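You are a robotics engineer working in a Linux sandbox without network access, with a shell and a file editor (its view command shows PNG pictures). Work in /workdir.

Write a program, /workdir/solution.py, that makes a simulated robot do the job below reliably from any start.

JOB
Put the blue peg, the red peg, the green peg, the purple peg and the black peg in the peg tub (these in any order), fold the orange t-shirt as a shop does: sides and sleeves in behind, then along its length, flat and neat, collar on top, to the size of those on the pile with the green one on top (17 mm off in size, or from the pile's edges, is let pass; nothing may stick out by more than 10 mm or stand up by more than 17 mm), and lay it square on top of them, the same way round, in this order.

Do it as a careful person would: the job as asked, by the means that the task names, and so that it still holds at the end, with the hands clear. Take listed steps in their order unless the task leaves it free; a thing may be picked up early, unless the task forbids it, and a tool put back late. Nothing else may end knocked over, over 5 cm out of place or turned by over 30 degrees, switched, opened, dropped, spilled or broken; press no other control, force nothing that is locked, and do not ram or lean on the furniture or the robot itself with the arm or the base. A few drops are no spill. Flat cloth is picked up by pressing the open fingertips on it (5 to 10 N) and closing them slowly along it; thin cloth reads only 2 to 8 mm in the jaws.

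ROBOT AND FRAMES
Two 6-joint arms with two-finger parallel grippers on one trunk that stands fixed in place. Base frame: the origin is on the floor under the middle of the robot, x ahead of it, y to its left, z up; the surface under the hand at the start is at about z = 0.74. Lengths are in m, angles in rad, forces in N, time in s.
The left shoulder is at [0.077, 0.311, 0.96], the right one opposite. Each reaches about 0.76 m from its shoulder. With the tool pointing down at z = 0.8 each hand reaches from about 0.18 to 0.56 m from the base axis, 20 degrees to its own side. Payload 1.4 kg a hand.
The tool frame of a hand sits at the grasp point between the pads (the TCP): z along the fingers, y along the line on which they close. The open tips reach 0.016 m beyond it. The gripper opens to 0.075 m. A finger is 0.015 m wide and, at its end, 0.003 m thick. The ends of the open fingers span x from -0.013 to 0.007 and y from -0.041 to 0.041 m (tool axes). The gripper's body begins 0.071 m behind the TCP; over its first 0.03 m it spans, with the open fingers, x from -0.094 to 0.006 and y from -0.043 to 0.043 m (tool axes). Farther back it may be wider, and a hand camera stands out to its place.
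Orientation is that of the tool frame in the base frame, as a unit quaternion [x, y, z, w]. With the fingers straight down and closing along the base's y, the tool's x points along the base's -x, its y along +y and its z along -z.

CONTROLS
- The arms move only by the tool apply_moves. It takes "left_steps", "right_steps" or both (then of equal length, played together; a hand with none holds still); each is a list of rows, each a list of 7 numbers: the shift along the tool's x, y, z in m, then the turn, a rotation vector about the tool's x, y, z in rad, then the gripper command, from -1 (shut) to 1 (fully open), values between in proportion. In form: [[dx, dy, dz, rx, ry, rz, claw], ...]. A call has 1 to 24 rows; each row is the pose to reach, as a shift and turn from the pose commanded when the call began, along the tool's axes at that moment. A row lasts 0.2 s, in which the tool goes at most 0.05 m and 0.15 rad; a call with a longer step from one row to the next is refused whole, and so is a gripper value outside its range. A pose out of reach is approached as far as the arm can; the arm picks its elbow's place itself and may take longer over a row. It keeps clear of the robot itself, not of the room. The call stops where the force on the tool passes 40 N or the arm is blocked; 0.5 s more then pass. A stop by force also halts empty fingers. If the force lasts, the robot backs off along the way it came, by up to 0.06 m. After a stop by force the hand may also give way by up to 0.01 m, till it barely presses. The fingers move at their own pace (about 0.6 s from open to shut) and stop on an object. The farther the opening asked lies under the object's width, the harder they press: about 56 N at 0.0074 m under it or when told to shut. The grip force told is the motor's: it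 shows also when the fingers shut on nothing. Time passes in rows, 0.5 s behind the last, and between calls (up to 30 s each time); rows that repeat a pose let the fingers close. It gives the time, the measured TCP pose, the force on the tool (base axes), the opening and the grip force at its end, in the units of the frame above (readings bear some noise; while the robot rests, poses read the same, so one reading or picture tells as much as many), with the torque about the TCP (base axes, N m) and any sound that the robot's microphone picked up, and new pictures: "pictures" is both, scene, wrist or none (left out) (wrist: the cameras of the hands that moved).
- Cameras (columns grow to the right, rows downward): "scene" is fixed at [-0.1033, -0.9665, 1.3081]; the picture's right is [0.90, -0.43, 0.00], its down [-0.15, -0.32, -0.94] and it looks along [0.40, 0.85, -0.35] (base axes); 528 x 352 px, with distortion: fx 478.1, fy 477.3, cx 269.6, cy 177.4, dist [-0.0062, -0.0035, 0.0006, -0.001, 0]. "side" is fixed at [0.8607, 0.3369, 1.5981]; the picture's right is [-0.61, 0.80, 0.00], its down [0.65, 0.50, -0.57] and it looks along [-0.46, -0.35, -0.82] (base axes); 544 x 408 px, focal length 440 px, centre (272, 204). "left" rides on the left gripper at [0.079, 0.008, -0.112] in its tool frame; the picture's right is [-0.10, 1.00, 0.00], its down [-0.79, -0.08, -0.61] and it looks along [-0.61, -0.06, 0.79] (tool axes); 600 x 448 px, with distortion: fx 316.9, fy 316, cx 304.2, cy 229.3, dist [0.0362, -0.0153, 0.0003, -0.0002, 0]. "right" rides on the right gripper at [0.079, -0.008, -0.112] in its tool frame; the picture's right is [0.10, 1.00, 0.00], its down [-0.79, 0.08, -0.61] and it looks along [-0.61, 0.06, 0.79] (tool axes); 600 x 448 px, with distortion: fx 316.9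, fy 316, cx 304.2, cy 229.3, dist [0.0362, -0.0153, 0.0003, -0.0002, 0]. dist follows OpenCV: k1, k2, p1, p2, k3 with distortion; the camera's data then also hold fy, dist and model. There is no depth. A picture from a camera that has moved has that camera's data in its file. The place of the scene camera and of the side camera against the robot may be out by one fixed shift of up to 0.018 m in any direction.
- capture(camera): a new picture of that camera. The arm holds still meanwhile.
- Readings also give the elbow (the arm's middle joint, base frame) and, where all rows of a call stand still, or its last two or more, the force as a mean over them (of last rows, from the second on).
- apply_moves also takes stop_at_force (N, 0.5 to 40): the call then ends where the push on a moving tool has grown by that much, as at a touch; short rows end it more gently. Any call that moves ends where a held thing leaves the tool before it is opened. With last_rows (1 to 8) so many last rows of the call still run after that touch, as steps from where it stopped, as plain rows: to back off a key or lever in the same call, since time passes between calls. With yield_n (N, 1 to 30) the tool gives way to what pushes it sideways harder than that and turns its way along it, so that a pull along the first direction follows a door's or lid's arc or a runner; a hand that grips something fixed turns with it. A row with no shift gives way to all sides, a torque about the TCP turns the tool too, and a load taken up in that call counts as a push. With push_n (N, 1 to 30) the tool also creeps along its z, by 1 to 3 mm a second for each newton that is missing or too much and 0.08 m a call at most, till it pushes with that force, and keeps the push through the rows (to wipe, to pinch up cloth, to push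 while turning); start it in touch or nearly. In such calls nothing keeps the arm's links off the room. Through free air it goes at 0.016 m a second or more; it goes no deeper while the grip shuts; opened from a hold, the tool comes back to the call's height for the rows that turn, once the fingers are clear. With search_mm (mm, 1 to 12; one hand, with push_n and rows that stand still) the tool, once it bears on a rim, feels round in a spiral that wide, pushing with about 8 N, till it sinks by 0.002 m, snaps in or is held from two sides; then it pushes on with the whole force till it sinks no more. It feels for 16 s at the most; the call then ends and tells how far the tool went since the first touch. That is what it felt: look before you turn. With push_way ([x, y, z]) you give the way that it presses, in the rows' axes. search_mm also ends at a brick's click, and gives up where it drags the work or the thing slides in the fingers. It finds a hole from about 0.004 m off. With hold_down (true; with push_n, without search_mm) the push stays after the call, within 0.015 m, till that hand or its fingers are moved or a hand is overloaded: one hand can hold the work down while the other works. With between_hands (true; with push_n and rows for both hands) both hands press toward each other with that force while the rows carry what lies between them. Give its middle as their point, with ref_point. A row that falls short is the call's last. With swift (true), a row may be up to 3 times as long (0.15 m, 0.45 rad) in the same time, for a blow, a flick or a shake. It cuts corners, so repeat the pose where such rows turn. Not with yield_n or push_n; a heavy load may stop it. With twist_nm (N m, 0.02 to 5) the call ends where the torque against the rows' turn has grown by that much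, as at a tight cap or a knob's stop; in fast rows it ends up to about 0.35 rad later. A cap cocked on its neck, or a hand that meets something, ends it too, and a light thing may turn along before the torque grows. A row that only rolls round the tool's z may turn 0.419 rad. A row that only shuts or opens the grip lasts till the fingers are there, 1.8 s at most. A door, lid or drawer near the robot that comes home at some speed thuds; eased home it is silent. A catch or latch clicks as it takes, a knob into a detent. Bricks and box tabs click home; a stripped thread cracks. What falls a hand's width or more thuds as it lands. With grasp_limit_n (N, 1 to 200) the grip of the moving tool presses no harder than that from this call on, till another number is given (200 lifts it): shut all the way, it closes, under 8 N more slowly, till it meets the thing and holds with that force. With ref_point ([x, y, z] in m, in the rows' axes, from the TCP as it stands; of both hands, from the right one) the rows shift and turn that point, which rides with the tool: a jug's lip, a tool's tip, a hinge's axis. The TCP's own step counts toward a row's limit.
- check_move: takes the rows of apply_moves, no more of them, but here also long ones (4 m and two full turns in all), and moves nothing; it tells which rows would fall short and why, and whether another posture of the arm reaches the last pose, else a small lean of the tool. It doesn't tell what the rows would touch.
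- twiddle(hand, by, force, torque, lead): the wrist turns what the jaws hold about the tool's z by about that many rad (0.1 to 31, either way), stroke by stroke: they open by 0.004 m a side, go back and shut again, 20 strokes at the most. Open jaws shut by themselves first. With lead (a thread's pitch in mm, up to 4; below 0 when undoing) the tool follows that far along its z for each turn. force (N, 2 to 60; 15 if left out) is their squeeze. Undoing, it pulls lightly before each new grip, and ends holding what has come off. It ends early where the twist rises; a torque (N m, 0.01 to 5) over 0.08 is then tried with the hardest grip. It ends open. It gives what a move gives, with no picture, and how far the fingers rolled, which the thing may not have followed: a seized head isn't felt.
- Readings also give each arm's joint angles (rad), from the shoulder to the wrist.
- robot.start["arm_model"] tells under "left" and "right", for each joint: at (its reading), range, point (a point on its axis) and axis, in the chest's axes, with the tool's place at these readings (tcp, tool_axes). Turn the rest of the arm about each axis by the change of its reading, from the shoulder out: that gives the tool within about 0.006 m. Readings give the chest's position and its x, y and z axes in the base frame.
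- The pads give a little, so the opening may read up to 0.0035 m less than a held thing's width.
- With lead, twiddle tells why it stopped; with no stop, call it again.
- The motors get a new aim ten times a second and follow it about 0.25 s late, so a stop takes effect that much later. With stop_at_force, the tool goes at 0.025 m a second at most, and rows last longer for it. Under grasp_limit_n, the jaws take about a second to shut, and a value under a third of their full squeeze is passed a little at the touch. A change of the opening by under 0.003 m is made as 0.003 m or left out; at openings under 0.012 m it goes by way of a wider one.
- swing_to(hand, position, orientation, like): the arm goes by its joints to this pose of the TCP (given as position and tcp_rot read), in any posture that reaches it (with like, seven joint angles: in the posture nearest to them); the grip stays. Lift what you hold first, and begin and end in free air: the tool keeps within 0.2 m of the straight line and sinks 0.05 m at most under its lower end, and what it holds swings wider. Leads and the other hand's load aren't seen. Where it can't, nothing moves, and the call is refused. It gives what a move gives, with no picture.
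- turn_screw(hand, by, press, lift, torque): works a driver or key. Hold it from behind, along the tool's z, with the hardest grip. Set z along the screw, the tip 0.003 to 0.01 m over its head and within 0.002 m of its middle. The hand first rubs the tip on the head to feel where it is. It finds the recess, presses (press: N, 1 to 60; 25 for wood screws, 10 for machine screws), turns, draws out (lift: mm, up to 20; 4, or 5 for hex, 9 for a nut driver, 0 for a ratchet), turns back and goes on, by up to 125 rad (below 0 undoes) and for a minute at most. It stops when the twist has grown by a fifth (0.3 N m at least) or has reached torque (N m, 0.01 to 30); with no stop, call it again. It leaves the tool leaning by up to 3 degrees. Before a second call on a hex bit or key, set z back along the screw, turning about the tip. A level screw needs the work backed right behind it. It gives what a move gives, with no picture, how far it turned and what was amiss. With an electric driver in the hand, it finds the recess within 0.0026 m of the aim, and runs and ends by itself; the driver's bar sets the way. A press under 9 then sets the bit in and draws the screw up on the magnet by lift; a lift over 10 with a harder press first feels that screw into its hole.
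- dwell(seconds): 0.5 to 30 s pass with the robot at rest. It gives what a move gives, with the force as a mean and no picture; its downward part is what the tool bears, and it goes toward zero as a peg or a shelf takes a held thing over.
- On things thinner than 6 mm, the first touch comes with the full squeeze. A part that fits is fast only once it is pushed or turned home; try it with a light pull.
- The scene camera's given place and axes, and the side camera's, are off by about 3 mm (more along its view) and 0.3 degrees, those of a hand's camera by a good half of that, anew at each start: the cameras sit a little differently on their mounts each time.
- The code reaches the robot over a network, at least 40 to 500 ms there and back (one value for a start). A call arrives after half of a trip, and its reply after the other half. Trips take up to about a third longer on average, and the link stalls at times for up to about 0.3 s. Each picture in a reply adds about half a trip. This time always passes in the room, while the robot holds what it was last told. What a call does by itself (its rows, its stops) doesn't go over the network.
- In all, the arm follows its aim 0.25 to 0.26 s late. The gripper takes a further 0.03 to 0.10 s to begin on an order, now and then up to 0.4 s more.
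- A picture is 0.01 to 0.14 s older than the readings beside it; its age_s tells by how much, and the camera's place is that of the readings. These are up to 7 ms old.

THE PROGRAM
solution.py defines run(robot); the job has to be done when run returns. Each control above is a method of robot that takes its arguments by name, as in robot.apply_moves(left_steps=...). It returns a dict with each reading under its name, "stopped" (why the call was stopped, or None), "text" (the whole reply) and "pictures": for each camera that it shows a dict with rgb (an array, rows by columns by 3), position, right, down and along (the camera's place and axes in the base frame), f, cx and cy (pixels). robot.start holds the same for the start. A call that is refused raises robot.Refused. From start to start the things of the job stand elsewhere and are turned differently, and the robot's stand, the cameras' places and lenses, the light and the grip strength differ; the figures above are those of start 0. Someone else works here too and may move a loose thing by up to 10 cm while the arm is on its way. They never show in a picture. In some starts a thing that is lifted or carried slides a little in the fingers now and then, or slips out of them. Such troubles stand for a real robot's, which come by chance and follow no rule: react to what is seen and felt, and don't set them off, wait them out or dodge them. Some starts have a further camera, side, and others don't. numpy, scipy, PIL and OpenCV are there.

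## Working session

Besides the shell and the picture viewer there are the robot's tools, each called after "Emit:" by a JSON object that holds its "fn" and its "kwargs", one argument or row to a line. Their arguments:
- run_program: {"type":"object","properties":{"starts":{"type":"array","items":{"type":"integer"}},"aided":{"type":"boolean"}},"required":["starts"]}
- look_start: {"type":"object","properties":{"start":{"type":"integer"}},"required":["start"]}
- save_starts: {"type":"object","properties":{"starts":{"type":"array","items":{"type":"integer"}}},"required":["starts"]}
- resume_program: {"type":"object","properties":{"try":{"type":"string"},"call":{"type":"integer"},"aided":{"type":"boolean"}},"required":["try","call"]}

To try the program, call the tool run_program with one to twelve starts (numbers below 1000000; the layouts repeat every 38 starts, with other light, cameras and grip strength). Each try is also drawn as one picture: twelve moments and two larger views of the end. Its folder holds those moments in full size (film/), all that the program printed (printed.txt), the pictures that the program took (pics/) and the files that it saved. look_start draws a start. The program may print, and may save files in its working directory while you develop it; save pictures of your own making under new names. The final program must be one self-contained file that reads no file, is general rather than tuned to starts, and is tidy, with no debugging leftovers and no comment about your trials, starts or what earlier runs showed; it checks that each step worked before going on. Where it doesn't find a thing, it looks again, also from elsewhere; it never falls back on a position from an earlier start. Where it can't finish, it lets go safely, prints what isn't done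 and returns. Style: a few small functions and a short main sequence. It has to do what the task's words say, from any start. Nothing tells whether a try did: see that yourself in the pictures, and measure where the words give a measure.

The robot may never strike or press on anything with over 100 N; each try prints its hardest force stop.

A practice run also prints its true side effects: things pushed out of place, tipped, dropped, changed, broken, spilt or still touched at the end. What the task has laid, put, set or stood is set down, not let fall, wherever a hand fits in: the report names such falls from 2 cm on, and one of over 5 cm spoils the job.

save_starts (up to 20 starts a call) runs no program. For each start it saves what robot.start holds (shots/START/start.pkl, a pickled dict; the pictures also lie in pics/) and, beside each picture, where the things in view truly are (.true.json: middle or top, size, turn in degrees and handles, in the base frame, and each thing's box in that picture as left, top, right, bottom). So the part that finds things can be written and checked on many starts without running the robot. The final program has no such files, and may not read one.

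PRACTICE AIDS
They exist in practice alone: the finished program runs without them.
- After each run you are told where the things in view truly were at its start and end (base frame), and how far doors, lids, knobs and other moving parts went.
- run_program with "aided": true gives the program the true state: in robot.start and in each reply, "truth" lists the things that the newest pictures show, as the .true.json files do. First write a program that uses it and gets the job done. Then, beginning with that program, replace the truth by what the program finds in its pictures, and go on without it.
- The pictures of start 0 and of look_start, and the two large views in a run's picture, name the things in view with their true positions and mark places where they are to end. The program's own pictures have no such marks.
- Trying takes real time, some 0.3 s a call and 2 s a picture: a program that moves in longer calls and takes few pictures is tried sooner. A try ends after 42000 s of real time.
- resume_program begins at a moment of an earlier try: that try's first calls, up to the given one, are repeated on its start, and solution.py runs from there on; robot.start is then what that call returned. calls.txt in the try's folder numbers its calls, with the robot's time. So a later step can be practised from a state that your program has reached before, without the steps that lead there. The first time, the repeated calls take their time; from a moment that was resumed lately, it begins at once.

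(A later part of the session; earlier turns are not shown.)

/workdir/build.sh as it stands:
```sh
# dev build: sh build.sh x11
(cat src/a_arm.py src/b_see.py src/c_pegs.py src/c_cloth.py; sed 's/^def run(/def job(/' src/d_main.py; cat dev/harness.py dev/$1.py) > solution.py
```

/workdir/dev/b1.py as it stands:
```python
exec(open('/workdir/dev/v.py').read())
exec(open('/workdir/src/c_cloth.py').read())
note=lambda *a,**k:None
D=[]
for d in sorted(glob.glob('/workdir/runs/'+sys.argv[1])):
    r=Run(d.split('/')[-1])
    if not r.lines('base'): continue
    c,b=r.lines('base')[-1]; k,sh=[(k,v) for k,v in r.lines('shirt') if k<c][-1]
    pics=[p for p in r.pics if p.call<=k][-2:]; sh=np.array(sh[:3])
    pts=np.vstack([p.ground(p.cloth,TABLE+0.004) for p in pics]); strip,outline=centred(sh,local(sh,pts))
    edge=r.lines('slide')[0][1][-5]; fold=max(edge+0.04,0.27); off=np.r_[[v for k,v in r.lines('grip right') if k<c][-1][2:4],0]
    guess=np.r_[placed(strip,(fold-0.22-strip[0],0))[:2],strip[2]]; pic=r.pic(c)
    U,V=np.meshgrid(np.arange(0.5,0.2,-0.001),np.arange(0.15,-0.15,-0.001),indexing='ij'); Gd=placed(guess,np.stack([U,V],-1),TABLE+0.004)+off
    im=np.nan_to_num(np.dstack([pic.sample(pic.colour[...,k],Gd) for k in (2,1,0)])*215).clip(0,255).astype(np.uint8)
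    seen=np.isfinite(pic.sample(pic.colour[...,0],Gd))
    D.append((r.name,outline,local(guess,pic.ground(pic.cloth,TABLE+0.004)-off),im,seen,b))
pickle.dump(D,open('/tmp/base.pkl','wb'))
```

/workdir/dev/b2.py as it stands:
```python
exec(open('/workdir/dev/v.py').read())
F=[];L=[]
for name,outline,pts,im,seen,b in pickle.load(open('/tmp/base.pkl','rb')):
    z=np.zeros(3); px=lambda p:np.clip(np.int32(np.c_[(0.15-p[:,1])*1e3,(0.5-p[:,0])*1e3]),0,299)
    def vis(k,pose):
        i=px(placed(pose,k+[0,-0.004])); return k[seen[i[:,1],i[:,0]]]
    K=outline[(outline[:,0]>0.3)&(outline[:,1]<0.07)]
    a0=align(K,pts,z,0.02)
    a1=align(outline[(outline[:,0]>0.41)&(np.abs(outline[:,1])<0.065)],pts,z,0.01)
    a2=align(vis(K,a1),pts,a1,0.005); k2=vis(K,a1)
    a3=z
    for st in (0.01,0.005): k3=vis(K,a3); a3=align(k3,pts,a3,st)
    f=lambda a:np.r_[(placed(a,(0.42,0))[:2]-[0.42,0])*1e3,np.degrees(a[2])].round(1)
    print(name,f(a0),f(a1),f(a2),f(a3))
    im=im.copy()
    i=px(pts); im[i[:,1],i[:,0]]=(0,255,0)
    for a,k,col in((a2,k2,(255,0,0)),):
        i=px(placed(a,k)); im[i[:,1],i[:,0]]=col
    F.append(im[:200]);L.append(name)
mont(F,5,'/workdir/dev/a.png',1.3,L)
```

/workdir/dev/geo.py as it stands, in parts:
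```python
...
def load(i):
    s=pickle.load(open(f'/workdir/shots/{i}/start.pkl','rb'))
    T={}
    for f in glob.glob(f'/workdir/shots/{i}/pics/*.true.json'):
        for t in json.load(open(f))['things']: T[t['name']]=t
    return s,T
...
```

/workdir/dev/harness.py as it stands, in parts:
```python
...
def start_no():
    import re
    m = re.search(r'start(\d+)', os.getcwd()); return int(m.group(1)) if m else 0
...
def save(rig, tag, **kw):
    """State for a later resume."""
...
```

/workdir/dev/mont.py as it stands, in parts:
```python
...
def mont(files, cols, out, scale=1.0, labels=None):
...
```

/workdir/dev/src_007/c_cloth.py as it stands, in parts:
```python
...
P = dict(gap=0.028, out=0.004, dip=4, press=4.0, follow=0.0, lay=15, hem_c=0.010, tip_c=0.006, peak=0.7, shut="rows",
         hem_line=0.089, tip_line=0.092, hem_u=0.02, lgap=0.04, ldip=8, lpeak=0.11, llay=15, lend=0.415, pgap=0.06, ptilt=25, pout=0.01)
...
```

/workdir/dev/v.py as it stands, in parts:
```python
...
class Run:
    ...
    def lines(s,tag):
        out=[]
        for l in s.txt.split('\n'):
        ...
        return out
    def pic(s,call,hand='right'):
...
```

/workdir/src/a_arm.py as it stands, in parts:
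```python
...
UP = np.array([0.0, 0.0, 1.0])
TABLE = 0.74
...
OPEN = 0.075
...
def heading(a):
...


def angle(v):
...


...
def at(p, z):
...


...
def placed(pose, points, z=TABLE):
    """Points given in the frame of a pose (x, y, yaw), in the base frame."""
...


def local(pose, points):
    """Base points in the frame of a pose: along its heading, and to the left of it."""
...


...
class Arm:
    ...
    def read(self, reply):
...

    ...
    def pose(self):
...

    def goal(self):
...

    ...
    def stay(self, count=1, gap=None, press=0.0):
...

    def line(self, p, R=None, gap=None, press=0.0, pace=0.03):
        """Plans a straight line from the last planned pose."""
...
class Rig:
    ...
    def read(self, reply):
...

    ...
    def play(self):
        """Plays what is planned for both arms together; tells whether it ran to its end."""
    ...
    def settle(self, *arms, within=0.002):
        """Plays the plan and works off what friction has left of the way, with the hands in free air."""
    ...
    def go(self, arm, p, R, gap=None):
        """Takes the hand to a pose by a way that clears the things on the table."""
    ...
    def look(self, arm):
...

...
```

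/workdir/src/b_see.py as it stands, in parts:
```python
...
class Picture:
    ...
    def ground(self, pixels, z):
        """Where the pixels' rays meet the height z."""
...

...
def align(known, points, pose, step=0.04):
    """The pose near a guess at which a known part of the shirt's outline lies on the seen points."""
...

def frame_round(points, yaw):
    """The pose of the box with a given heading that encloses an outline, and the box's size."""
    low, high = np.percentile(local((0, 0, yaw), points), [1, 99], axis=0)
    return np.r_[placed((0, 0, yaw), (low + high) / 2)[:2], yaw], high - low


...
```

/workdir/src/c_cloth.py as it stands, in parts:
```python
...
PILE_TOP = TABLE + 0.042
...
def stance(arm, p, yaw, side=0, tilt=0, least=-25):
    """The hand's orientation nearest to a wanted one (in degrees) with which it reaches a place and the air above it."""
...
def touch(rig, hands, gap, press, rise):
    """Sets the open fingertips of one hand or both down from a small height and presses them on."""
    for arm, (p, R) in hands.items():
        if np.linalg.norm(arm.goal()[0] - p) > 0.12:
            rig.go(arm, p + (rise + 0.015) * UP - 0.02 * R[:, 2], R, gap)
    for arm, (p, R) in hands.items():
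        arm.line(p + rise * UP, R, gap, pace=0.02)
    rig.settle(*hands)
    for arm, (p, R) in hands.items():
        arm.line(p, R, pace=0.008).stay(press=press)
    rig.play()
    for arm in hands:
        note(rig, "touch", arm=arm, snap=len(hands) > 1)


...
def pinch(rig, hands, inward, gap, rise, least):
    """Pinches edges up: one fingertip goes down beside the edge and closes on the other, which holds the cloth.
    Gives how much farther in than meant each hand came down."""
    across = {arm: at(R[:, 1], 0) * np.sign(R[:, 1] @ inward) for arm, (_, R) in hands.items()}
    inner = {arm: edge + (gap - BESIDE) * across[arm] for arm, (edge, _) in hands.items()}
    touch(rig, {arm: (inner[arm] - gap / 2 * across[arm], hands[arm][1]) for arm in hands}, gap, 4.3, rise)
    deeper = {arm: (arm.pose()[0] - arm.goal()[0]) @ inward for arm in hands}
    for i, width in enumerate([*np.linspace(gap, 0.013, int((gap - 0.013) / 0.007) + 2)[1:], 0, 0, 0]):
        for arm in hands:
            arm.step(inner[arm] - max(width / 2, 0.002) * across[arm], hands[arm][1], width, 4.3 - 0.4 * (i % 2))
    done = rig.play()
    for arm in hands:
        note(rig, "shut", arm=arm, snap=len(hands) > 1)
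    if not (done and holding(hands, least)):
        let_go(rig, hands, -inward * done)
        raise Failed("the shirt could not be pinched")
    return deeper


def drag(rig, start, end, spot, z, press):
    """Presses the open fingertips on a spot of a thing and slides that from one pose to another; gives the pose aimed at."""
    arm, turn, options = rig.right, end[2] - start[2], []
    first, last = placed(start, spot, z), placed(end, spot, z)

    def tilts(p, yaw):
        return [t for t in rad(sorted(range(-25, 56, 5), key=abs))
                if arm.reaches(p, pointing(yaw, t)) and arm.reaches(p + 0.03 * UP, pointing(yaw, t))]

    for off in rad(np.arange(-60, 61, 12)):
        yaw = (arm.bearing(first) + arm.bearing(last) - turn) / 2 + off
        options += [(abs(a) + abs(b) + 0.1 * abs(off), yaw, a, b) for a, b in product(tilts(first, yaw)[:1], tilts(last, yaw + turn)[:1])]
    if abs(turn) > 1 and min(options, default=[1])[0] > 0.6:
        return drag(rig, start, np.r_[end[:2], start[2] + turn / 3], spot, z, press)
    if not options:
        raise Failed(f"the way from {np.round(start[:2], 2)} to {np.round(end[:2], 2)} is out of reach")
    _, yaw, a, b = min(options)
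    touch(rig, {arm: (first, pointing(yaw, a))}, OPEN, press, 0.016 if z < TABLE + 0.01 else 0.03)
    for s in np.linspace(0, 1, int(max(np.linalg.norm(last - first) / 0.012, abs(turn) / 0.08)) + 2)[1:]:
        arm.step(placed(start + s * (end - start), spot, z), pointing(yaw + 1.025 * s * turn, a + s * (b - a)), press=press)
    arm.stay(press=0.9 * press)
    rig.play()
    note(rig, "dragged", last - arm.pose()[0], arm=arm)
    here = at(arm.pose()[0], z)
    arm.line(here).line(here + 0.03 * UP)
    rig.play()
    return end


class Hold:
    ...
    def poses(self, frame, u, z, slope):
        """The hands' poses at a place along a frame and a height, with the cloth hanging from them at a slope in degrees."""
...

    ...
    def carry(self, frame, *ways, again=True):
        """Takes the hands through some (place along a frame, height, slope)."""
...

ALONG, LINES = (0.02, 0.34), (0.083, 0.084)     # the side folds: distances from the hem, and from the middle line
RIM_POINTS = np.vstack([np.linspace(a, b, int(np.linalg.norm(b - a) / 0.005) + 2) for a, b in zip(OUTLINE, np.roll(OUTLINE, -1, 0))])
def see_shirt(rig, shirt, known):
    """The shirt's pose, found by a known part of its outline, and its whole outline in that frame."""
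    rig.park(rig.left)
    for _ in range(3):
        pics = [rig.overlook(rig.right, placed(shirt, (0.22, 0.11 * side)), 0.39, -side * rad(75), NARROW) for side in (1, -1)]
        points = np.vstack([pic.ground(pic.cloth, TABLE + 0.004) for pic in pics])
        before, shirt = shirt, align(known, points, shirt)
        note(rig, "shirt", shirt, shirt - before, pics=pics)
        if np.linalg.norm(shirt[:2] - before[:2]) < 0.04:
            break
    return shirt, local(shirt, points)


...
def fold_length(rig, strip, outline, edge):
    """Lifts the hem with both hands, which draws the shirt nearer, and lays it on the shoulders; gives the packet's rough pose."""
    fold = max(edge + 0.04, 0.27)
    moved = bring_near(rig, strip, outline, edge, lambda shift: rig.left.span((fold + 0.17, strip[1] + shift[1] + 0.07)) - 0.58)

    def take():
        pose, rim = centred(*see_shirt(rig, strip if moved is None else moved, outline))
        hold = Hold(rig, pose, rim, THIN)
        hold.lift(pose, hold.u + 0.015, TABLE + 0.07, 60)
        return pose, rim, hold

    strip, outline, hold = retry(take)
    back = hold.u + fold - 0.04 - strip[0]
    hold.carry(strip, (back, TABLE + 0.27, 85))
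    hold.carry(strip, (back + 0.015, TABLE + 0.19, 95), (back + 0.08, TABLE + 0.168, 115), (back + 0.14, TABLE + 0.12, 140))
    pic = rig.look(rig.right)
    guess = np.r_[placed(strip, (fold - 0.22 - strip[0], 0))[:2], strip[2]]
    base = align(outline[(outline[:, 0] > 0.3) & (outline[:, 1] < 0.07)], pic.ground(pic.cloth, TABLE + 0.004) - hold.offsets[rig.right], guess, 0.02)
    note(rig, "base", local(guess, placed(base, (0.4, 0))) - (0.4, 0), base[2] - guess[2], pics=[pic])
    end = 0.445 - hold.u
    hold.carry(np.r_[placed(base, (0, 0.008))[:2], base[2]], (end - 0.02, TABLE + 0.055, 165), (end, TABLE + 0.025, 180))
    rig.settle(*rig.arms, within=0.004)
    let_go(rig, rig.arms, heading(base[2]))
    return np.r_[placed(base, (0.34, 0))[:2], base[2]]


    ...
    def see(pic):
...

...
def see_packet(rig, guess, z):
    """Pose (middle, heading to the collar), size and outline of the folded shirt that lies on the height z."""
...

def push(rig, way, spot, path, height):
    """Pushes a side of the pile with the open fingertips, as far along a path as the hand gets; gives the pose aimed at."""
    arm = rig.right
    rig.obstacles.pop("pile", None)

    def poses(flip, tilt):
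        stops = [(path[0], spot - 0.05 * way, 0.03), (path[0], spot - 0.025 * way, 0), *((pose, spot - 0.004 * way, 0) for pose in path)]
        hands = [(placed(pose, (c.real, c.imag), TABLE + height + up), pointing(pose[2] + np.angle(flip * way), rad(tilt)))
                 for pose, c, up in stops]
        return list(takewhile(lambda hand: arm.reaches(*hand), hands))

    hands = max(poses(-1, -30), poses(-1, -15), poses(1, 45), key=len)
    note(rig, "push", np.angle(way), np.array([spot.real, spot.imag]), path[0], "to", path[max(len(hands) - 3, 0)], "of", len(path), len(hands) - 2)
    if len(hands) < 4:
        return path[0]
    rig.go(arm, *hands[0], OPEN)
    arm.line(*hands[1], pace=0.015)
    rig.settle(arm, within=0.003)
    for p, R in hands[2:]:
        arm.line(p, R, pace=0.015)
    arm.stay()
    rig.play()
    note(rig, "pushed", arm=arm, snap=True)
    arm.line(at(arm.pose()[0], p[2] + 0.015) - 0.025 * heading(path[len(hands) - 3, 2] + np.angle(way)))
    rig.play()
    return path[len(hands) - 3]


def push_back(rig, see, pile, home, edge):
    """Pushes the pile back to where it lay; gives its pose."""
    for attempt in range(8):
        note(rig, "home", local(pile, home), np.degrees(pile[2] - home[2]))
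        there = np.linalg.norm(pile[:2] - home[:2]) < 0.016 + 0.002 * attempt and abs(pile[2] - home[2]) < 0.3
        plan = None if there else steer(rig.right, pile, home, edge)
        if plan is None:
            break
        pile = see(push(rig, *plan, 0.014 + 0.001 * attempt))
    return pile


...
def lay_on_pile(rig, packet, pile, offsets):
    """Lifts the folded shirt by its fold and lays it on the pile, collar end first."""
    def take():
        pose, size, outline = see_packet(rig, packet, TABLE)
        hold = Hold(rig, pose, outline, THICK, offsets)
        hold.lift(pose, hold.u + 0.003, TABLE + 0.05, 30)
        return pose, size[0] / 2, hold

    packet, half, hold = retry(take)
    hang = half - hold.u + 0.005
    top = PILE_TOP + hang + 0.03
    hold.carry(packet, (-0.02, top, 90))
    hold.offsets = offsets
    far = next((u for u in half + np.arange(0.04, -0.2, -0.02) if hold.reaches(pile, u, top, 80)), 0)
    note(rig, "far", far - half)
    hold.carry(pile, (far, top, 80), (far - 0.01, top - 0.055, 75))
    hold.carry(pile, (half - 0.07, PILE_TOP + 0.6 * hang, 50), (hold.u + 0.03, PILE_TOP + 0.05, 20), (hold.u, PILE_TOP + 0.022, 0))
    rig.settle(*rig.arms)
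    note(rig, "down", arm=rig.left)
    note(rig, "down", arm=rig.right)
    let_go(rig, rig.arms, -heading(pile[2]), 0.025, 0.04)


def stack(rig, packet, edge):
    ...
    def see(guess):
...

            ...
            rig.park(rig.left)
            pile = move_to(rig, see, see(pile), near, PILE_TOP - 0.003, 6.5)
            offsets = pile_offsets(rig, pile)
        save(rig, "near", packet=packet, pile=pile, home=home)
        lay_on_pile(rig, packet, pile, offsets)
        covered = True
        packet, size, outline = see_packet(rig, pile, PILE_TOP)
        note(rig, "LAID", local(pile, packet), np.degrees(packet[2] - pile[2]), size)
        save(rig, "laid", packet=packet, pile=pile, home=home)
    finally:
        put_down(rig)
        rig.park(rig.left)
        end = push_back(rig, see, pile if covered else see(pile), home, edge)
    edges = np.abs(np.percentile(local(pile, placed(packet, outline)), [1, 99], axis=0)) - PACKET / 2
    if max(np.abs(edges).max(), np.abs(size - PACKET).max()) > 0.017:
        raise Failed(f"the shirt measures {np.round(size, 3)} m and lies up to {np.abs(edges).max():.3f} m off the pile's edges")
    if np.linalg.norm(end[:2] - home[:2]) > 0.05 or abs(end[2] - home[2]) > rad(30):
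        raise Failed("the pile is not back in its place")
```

View /workdir/dev/a.png

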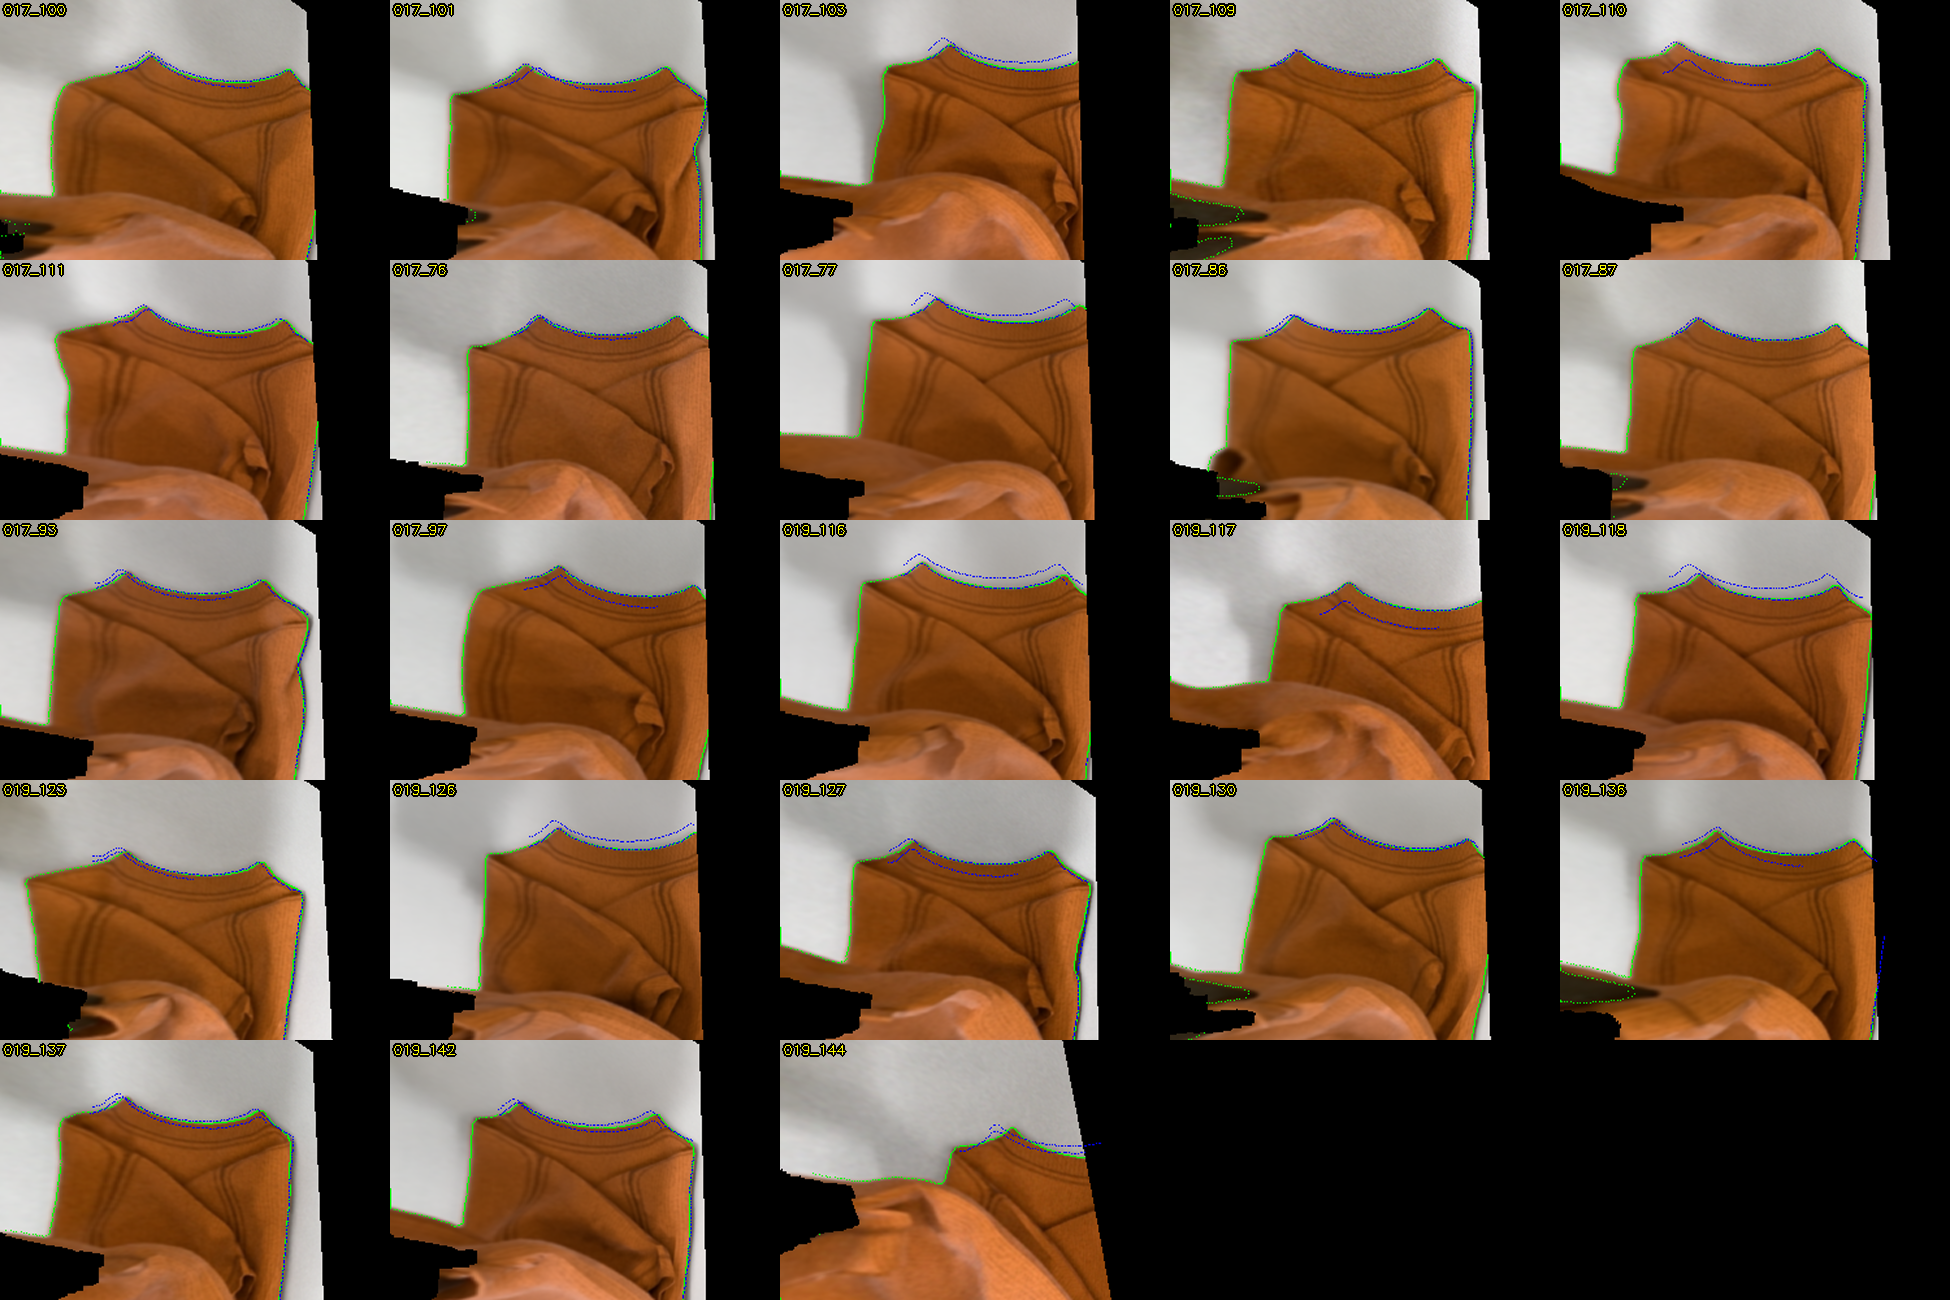

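```bash
cd /workdir; cat > dev/b3.py <<'EOF'
exec(open('/workdir/dev/v.py').read())
exec(open('/workdir/src/c_cloth.py').read())
note=lambda *a,**k:None
F=[];L=[];S=[]
for d in sorted(glob.glob('/workdir/runs/'+sys.argv[1])):
    r=Run(d.split('/')[-1]); out=[]
    for j,(k,sh) in enumerate(r.lines('shirt')):
        pics=[p for p in r.pics if p.call<=k][-2:]; sh=np.array(sh[:3])
        A,B=(p.ground(p.cloth,TABLE+0.004) for p in pics)
        o=align(local(sh,B),A,sh,0.005); a,b=local(o,A),local(sh,B)
        d0=cKDTree(local(sh,A)).query(b)[0]; d1=cKDTree(a).query(b)[0]
        out.append((np.r_[(local(sh,placed(o,(0.22,0)))-[0.22,0])*1e3,np.degrees(o[2]-sh[2])],np.percentile(d0,60)*1e3,np.percentile(d1,60)*1e3)); S.append([*out[-1][0],*out[-1][1:]])
    print(r.name,' | '.join('%s %.0f>%.0f'%(x.round().astype(int),p,q) for x,p,q in out))
    im=np.full((520,260,3),255,np.uint8)
    for P,col in((a,(255,0,0)),(b,(0,0,255))):
        i=np.clip(np.int32(np.c_[(0.13-P[:,1])*1e3,(0.49-P[:,0])*1e3]),0,[259,519]); im[i[:,1],i[:,0]]=col
    F.append(im);L.append(r.name)
mont(F,6,'/workdir/dev/a.png',1,L); S=np.array(S); print(S.mean(0).round(1),S.std(0).round(1))
EOF
python dev/b3.py '019*'
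```

```text
019_116 [-6 -1  0] 8>5 | [-7 -2  0] 9>6 | [-8 -7  0] 8>3 | [-8 -7 -1] 8>3 | [-9 -4  0] 9>2 | [-8 -4  0] 8>2
019_117 [-11   0   0] 12>2 | [-11   0   0] 13>2 | [-11  -5   0] 11>4 | [-10  -5   0] 12>4 | [-13  -2   0] 13>2 | [-9 -3  0] 10>2 | [-13  -1   1] 13>2
019_118 [-4 -1 -1] 14>12 | [-6 -6 -1] 6>4 | [-7 -3  0] 7>2 | [-8 -7  0] 9>2
019_119 [-8  0  0] 18>11 | [-10  -5   0] 11>4 | [-9 -1  1] 9>2 | [-11  -1   1] 11>2 | [-11  -1   1] 11>2 | [-12  -2   1] 12>1
019_123 [-3  6  0] 9>8 | [-4  7 -1] 15>13 | [-4  4  0] 8>4 | [-5  5  0] 6>2 | [-4  1  0] 6>4
019_126 [-5 -1  0] 22>18 | [-7 -3 -1] 16>15 | [-5 -6  0] 10>6 | [-7 -2  1] 7>2 | [-6 -4  1] 8>2
019_127 [-8  0  0] 26>22 | [-8 -1 -1] 13>9 | [-8 -3 -1] 8>3 | [-7 -4 -1] 8>4 | [-8  0  0] 8>2 | [-9 -4 -1] 9>2
019_130 [ 4  5 -1] 19>18 | [ 2  3 -1] 9>8 | [3 1 0] 6>5 | [0 3 1] 3>2 | [ 1 -1  0] 3>3
019_136 [-7 -3 -1] 25>20 | [-9 -1 -1] 23>22 | [-7 -6 -1] 8>3 | [-9 -3  0] 9>1 | [-9 -6  0] 10>2
019_137 [-4  2 -1] 18>16 | [-6 -1 -1] 6>5 | [-8 -1  0] 8>2 | [-8  1  0] 8>2 | [-5 -2 -1] 6>2
019_142 [ 1  3 -1] 11>11 | [-1  0 -1] 5>6 | [-1  1  0] 2>1 | [-5 -2 -1] 6>2
019_144 [-2  2 -1] 20>21 | [-5  5  0] 29>29 | [-5 -2  0] 7>4 | [-3  2  0] 3>1 | [-4 -2 -1] 14>8 | [-3  0  0] 4>2
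[-6.2 -1.2 -0.2 10.7  6.1] [3.8 3.3 0.5 5.6 6.4]
```

View /workdir/dev/a.png

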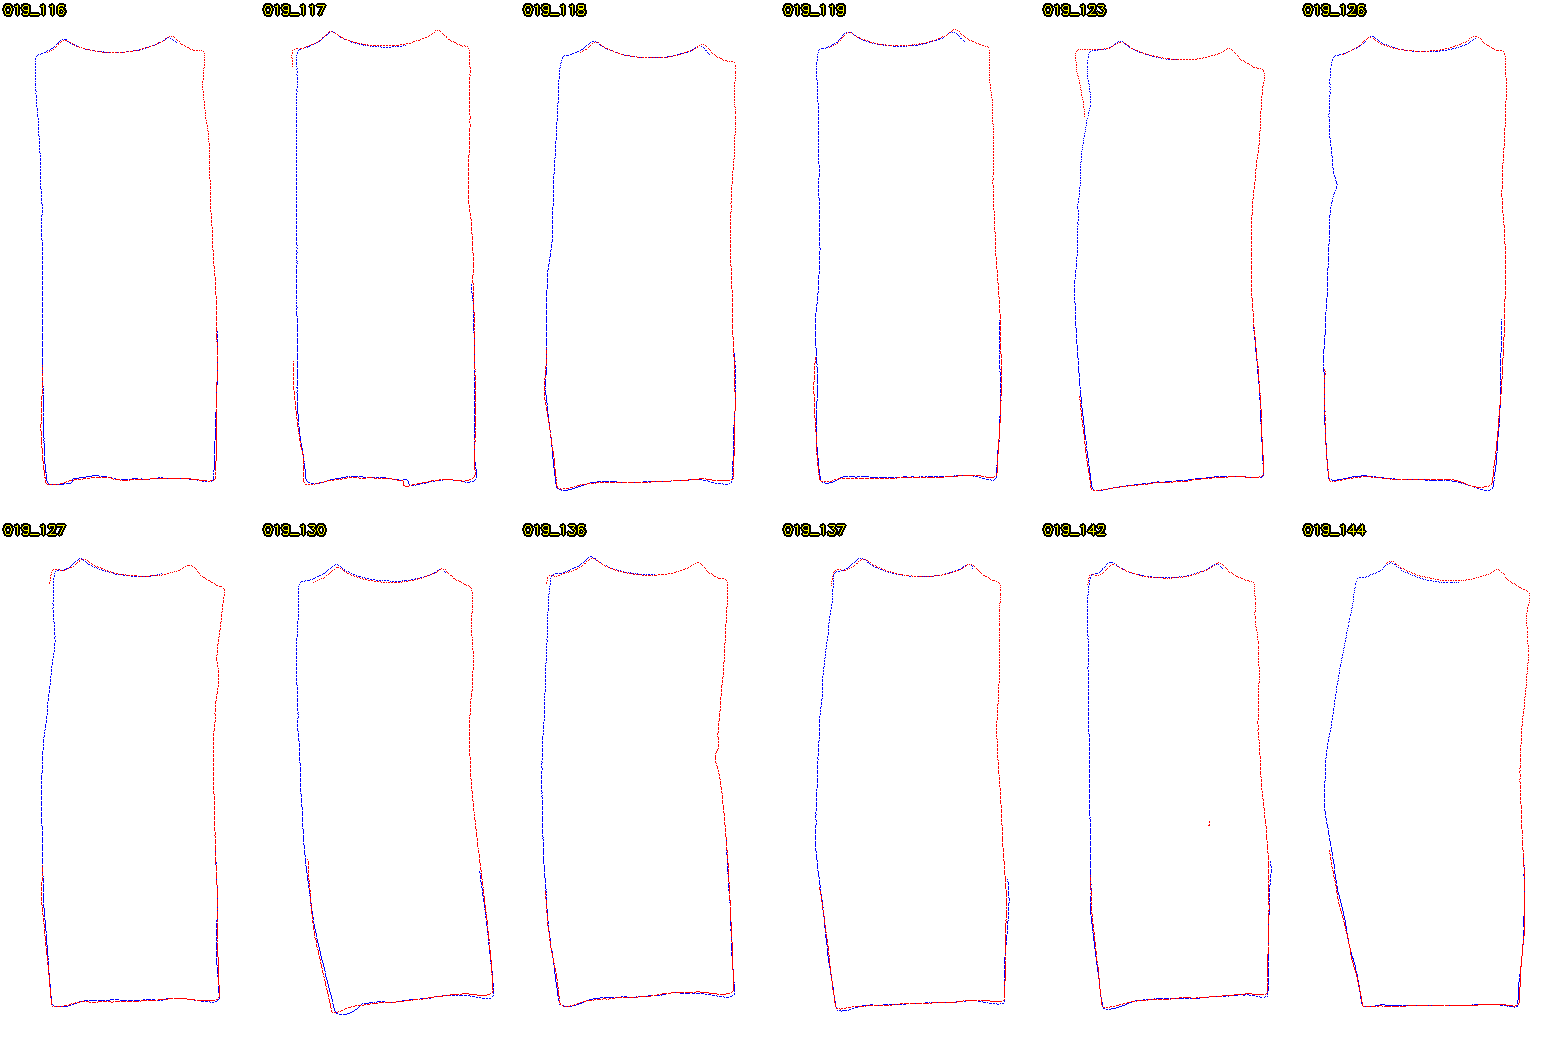

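```bash
cd /workdir; python - <<'EOF'
def sub(f,a,b,n=1):
    s=open(f).read(); assert s.count(a)==n,(a,s.count(a)); open(f,'w').write(s.replace(a,b))
sub('src/b_see.py','''def frame_round(''','''def merged(first, second, pose):
    """Two views of one outline near a pose, each moved half way to the other."""
    other = align(local(pose, second), first, pose, 0.005)
    return placed((pose + other) / 2, np.vstack([local(other, first), local(pose, second)]))


def frame_round(''')
sub('src/c_cloth.py',"points = np.vstack([pic.ground(pic.cloth, TABLE + 0.004) for pic in pics])","points = merged(*(pic.ground(pic.cloth, TABLE + 0.004) for pic in pics), shirt)")
sub('dev/b1.py',"pts=np.vstack([p.ground(p.cloth,TABLE+0.004) for p in pics])","pts=merged(*[p.ground(p.cloth,TABLE+0.004) for p in pics],sh)")
EOF
python dev/b1.py '01[79]*'; python dev/b2.py
```

```text
017_100 [ 8.6 -4.3 -3.4] [ 8.3 -6.  -3.4] [ 8.4 -6.2 -2.5] [ 8.7 -6.2 -2.8]
017_101 [8.7 3.  2.7] [8.8 2.9 4.6] [8.9 4.7 4.2] [8.6 3.8 3.8]
017_103 [11.6  0.9  4.2] [ 13.  -33.8  -5.6] [ 13.  -34.4  -5.6] [ 13.  -34.4  -5.6]
017_109 [14.9  6.9  0.2] [14.4  2.5  0.2] [14.7  5.4 -0.7] [14.6  5.5 -0.9]
017_110 [14.3  5.6  0.2] [13.7  2.7 -0.5] [14.   4.5 -1.3] [13.7  4.8 -1.2]
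017_111 [16.8 -4.  -1.3] [16.7 -5.3 -1.4] [16.7 -4.7 -1.7] [17.2 -4.5 -1.6]
017_76 [ 14.2 -11.    1.6] [ 14.5 -13.2   0.5] [ 13.8 -13.2   0.4] [ 13.9 -12.7   0.5]
017_77 [ 13.9 -25.7  -2.7] [ 14.3 -23.2  -4.3] [ 14.2 -23.1  -4.6] [ 13.8 -23.2  -4.5]
017_86 [12.   7.5 -0.2] [12.2  4.7  3. ] [11.7  8.9  1.6] [12.   8.9  1.4]
017_87 [ 9.6 -3.2 -0.4] [ 9.5 -4.6  0.7] [ 9.5 -4.5  0.6] [ 9.4 -4.5  0.6]
017_93 [13.7 11.3  0.2] [13.6  4.  -0.9] [13.7  8.1 -2.3] [13.8  8.6 -2.3]
017_97 [ 15.7 -22.4  -2.7] [ 15.8 -21.6  -3.8] [ 15.8 -21.6  -3.8] [ 16.2 -20.6  -4.4]
019_116 [ 13.8 -13.7  -5.6] [ 13.6 -15.1  -5.2] [ 13.6 -15.1  -5.4] [ 13.6 -14.8  -5.4]
019_117 [ -6.8 -45.1  -1.3] [ -5.7 -34.6  -5.6] [ -5.9 -34.4  -6.1] [ -5.6 -34.   -5.7]
019_118 [12.3 -0.9 -5.8] [11.3 -7.4 -3. ] [11.3 -6.7 -3.3] [11.5 -6.6 -3.8]
019_123 [-0.8 12.1 -2. ] [-1.5  7.3 -1.6] [-0.9 11.4 -2.8] [-1.1 11.3 -2.7]
019_126 [ 11.2 -31.2   0.2] [ 11.1 -27.6  -3.1] [ 11.1 -27.5  -3.4] [ 10.9 -27.4  -3.5]
019_127 [ 6.2  0.1 -2.7] [ 6.1 -4.7 -1.3] [ 5.9 -0.6 -2.7] [ 6.2  0.1 -2.6]
019_130 [ 20.3 -11.5  -5.2] [ 19.3 -14.7  -3.4] [ 19.3 -14.8  -3.1] [ 19.9 -13.   -4.5]
019_136 [12.4 -9.3  0.2] [ 12.  -10.8   0.5] [ 12.  -10.8   0.5] [12.3 -9.9  0.1]
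019_137 [ 6.3 12.7 -3.9] [ 5.   6.6 -1.3] [ 6.3 12.6 -3.9] [ 6.3 12.7 -3.9]
019_142 [ 3.5 -0.8 -5.3] [ 3.  -5.4 -3. ] [ 3.4 -1.8 -5. ] [ 3.5 -0.8 -5.3]
019_144 [-17.3 -66.7  -4.6] [-13.2 -40.    5.6] [-13.9 -58.2   2.9] [-6.2 22.3 -2.8]
```

```bash
cd /workdir; cat > dev/b4.py <<'EOF'
exec(open('/workdir/dev/v.py').read())
f=lambda a:np.r_[(placed(a,(0.42,0))[:2]-[0.42,0])*1e3,np.degrees(a[2])]
rng=np.random.default_rng(0); D=pickle.load(open('/tmp/base.pkl','rb'))[:-1]
for lim in (0.065,0.075):
  for st in (0.008,0.012,0.016,0.02):
    bad=0;n=0
    for name,outline,pts,im,seen,b in D:
        K=outline[(outline[:,0]>0.41)&(np.abs(outline[:,1])<lim)]; ref=f(align(K,pts,np.zeros(3),0.01))
        for k in range(8):
            a=f(align(K,pts[pts[:,0]>0.37],np.array([0.01,-0.008,0])+rng.normal(size=3)*[0.006,0.008,0],st)); n+=1; bad+=np.abs(a-ref)[:2].max()>4 or abs(a-ref)[2]>2.5
    print(lim,st,bad,n)
EOF
python dev/b4.py
```

```text
0.065 0.008 5 176
0.065 0.012 0 176
0.065 0.016 5 176
0.065 0.02 7 176
0.075 0.008 7 176
0.075 0.012 0 176
0.075 0.016 0 176
0.075 0.02 0 176
```

```bash
cd /workdir; python - <<'EOF'
def sub(f,a,b,n=1):
    s=open(f).read(); assert s.count(a)==n,(a,s.count(a)); open(f,'w').write(s.replace(a,b))
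f='src/c_cloth.py'
# F
s=open(f).read(); a=s.index("    pic = rig.look(rig.right)\n    guess = np.r_[placed(strip"); b=s.index("    rig.settle(*rig.arms, within=0.004)")
s=s[:a]+'''    pic = rig.look(rig.right)
    guess = np.r_[placed(strip, (fold - 0.21 - strip[0], -0.008))[:2], strip[2]]
    points = pic.ground(pic.cloth, TABLE + 0.004) - hold.offsets[rig.right]
    collar = outline[(outline[:, 0] > 0.41) & (np.abs(outline[:, 1]) < 0.07)]
    base = align(collar, points[local(guess, points)[:, 0] > 0.36], guess, 0.013)
    note(rig, "base", local(guess, placed(base, (0.4, 0))) - (0.4, 0), base[2] - guess[2], pics=[pic])
    end = 0.445 - hold.u
    hold.carry(np.r_[placed(base, (0, 0.009))[:2], base[2]], (end - 0.02, TABLE + 0.055, 165), (end, TABLE + 0.025, 180))
'''+s[b:]
open(f,'w').write(s)
sub(f,"(0.083, 0.084) ","(0.084, 0.085) ")
# A
sub(f,"def push(rig, way, spot, path, height):","def push(rig, way, spot, path):")
sub(f,"TABLE + height + up), pointing","TABLE + 0.0065 + 0.0001 * abs(tilt) + up), pointing")
sub(f,"max(poses(-1, -30), poses(-1, -15), poses(1, 45), key=len)","max(poses(-1, -22), poses(-1, -30), poses(-1, -15), poses(1, 45), key=len)")
sub(f,'''    for p, R in hands[2:]:
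        arm.line(p, R, pace=0.015)
    arm.stay()
    rig.play()
    note(rig, "pushed", arm=arm, snap=True)
    arm.line(at(arm.pose()[0], p[2] + 0.015) - 0.025 * heading(path[len(hands) - 3, 2] + np.angle(way)))
    rig.play()
    return path[len(hands) - 3]
''','''    rise = 0.0
    for i, (p, R) in enumerate(hands[2:]):
        arm.line(p + rise * UP, R, pace=0.015)
        if i % 3 == 0 or i == len(hands) - 3:
            if not rig.play():
                break
            note(rig, "leg", rise, arm=arm)
            rise = np.clip(rise + 0.7 * (p[2] - arm.pose()[0][2]), -0.007, 0.01)
    note(rig, "pushed", arm=arm, snap=True)
    arm.line(at(arm.pose()[0], p[2] + 0.012) - 0.025 * heading(path[i, 2] + np.angle(way)))
    rig.play()
    return path[i]
''')
sub(f,"pile = see(push(rig, *plan, 0.014 + 0.001 * attempt))","pile = see(push(rig, *plan))")
# G
sub(f,'''    hold.carry(pile, (half - 0.07, PILE_TOP + 0.6 * hang, 50), (hold.u + 0.03, PILE_TOP + 0.05, 20), (hold.u, PILE_TOP + 0.022, 0))
''','''    hold.carry(pile, (half - 0.07, PILE_TOP + 0.6 * hang, 50), (hold.u + 0.03, PILE_TOP + 0.05, 20))
    hold.offsets[rig.left] += 0.006 * UP        # the left arm sags at this reach
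    hold.carry(pile, (hold.u, PILE_TOP + 0.022, 0))
''')
# drag that makes up for its lag
sub(f,"def drag(rig, start, end, spot, z, press):","def drag(rig, start, end, spot, z, press, within=0.02):")
sub(f,'''    for s in np.linspace(0, 1, int(max(np.linalg.norm(last - first) / 0.012''','''    target = arm.pose()[0] + last - first
    for s in np.linspace(0, 1, int(max(np.linalg.norm(last - first) / 0.012''')
sub(f,'''    rig.play()
    note(rig, "dragged", last - arm.pose()[0], arm=arm)
''','''    done = rig.play()
    for _ in range(3):
        note(rig, "dragged", target - arm.pose()[0], arm=arm)
        short = at(target - arm.pose()[0], 0)
        if not done or np.linalg.norm(short) < within:
            break
        arm.line(arm.goal()[0] + short, press=press, pace=0.008)
        done = rig.play()
''')
sub(f,'''        save(rig, "laid", packet=packet, pile=pile, home=home)
''','''        save(rig, "laid", packet=packet, pile=pile, home=home)
        note_side(rig, pile)
        if np.linalg.norm([*local(pile, packet), 0.1 * (packet[2] - pile[2])]) > 0.003:
            drag(rig, packet, pile, (0, 0), PILE_TOP + 0.012, 1.5 + 2 * (start_no() % 2), 0.002)
            packet, size, outline = see_packet(rig, pile, PILE_TOP)
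            note(rig, "SQUARED", local(pile, packet), np.degrees(packet[2] - pile[2]), size)
            note_side(rig, pile)
''')
open('dev/harness.py','a').write('''def note_side(rig, pile):
    arm = rig.right; p = placed(pile, (0, -0.17), 0.85)
    try:
        rig.go(arm, p, stance(arm, p, pile[2] + np.pi / 2, 0, 55, 45), OPEN)
    except Failed:
        pass
    note(rig, "side", pics=[rig.look(arm)])
''')
EOF
sed -n '/^def drag/,/^class Hold/p' src/c_cloth.py; sh build.sh x11; cat dev/fk.sh; sh dev/fk.sh 6 7 8 14 15 18
```

```text
def drag(rig, start, end, spot, z, press, within=0.02):
    """Presses the open fingertips on a spot of a thing and slides that from one pose to another; gives the pose aimed at."""
    arm, turn, options = rig.right, end[2] - start[2], []
    first, last = placed(start, spot, z), placed(end, spot, z)

    def tilts(p, yaw):
        return [t for t in rad(sorted(range(-25, 56, 5), key=abs))
                if arm.reaches(p, pointing(yaw, t)) and arm.reaches(p + 0.03 * UP, pointing(yaw, t))]

    for off in rad(np.arange(-60, 61, 12)):
        yaw = (arm.bearing(first) + arm.bearing(last) - turn) / 2 + off
        options += [(abs(a) + abs(b) + 0.1 * abs(off), yaw, a, b) for a, b in product(tilts(first, yaw)[:1], tilts(last, yaw + turn)[:1])]
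    if abs(turn) > 1 and min(options, default=[1])[0] > 0.6:
        return drag(rig, start, np.r_[end[:2], start[2] + turn / 3], spot, z, press)
    if not options:
        raise Failed(f"the way from {np.round(start[:2], 2)} to {np.round(end[:2], 2)} is out of reach")
    _, yaw, a, b = min(options)
    touch(rig, {arm: (first, pointing(yaw, a))}, OPEN, press, 0.016 if z < TABLE + 0.01 else 0.03)
    target = arm.pose()[0] + last - first
    for s in np.linspace(0, 1, int(max(np.linalg.norm(last - first) / 0.012, abs(turn) / 0.08)) + 2)[1:]:
        arm.step(placed(start + s * (end - start), spot, z), pointing(yaw + 1.025 * s * turn, a + s * (b - a)), press=press)
    arm.stay(press=0.9 * press)
    done = rig.play()
    for _ in range(3):
        note(rig, "dragged", target - arm.pose()[0], arm=arm)
        short = at(target - arm.pose()[0], 0)
        if not done or np.linalg.norm(short) < within:
            break
        arm.line(arm.goal()[0] + short, press=press, pace=0.008)
        done = rig.play()
    here = at(arm.pose()[0], z)
    arm.line(here).line(here + 0.03 * UP)
    rig.play()
    return end


class Hold:
python3 dev/fake.py "$@" >/dev/null; for n in "$@"; do echo $n $(tail -n 2 /tmp/fake_start$n/dev.txt | cut -c1-130 | tr '\n' ' '); done
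6 [547.4| 10] #295 home [-0.0123 0.0145] 3.7301 [552.2| 10] FINISHED
7 [548.6| 21] #281 home [0.0036 0.0016] 0.4996 [552.6| 21] FINISHED
8 [526.4| 31] #274 home [0.0072 0.0104] -0.5881 [530.4| 31] FINISHED
14 [516.2| 40] #271 home [-0.0016 0.0105] 1.0385 [519.8| 40] FINISHED
15 [523.2| 50] #275 home [0.008 0.007] -3.0204 [526.8| 50] FINISHED
18 [563.0| 61] #301 home [0.0144 0.0112] -5.4105 [566.6| 61] FINISHED
```

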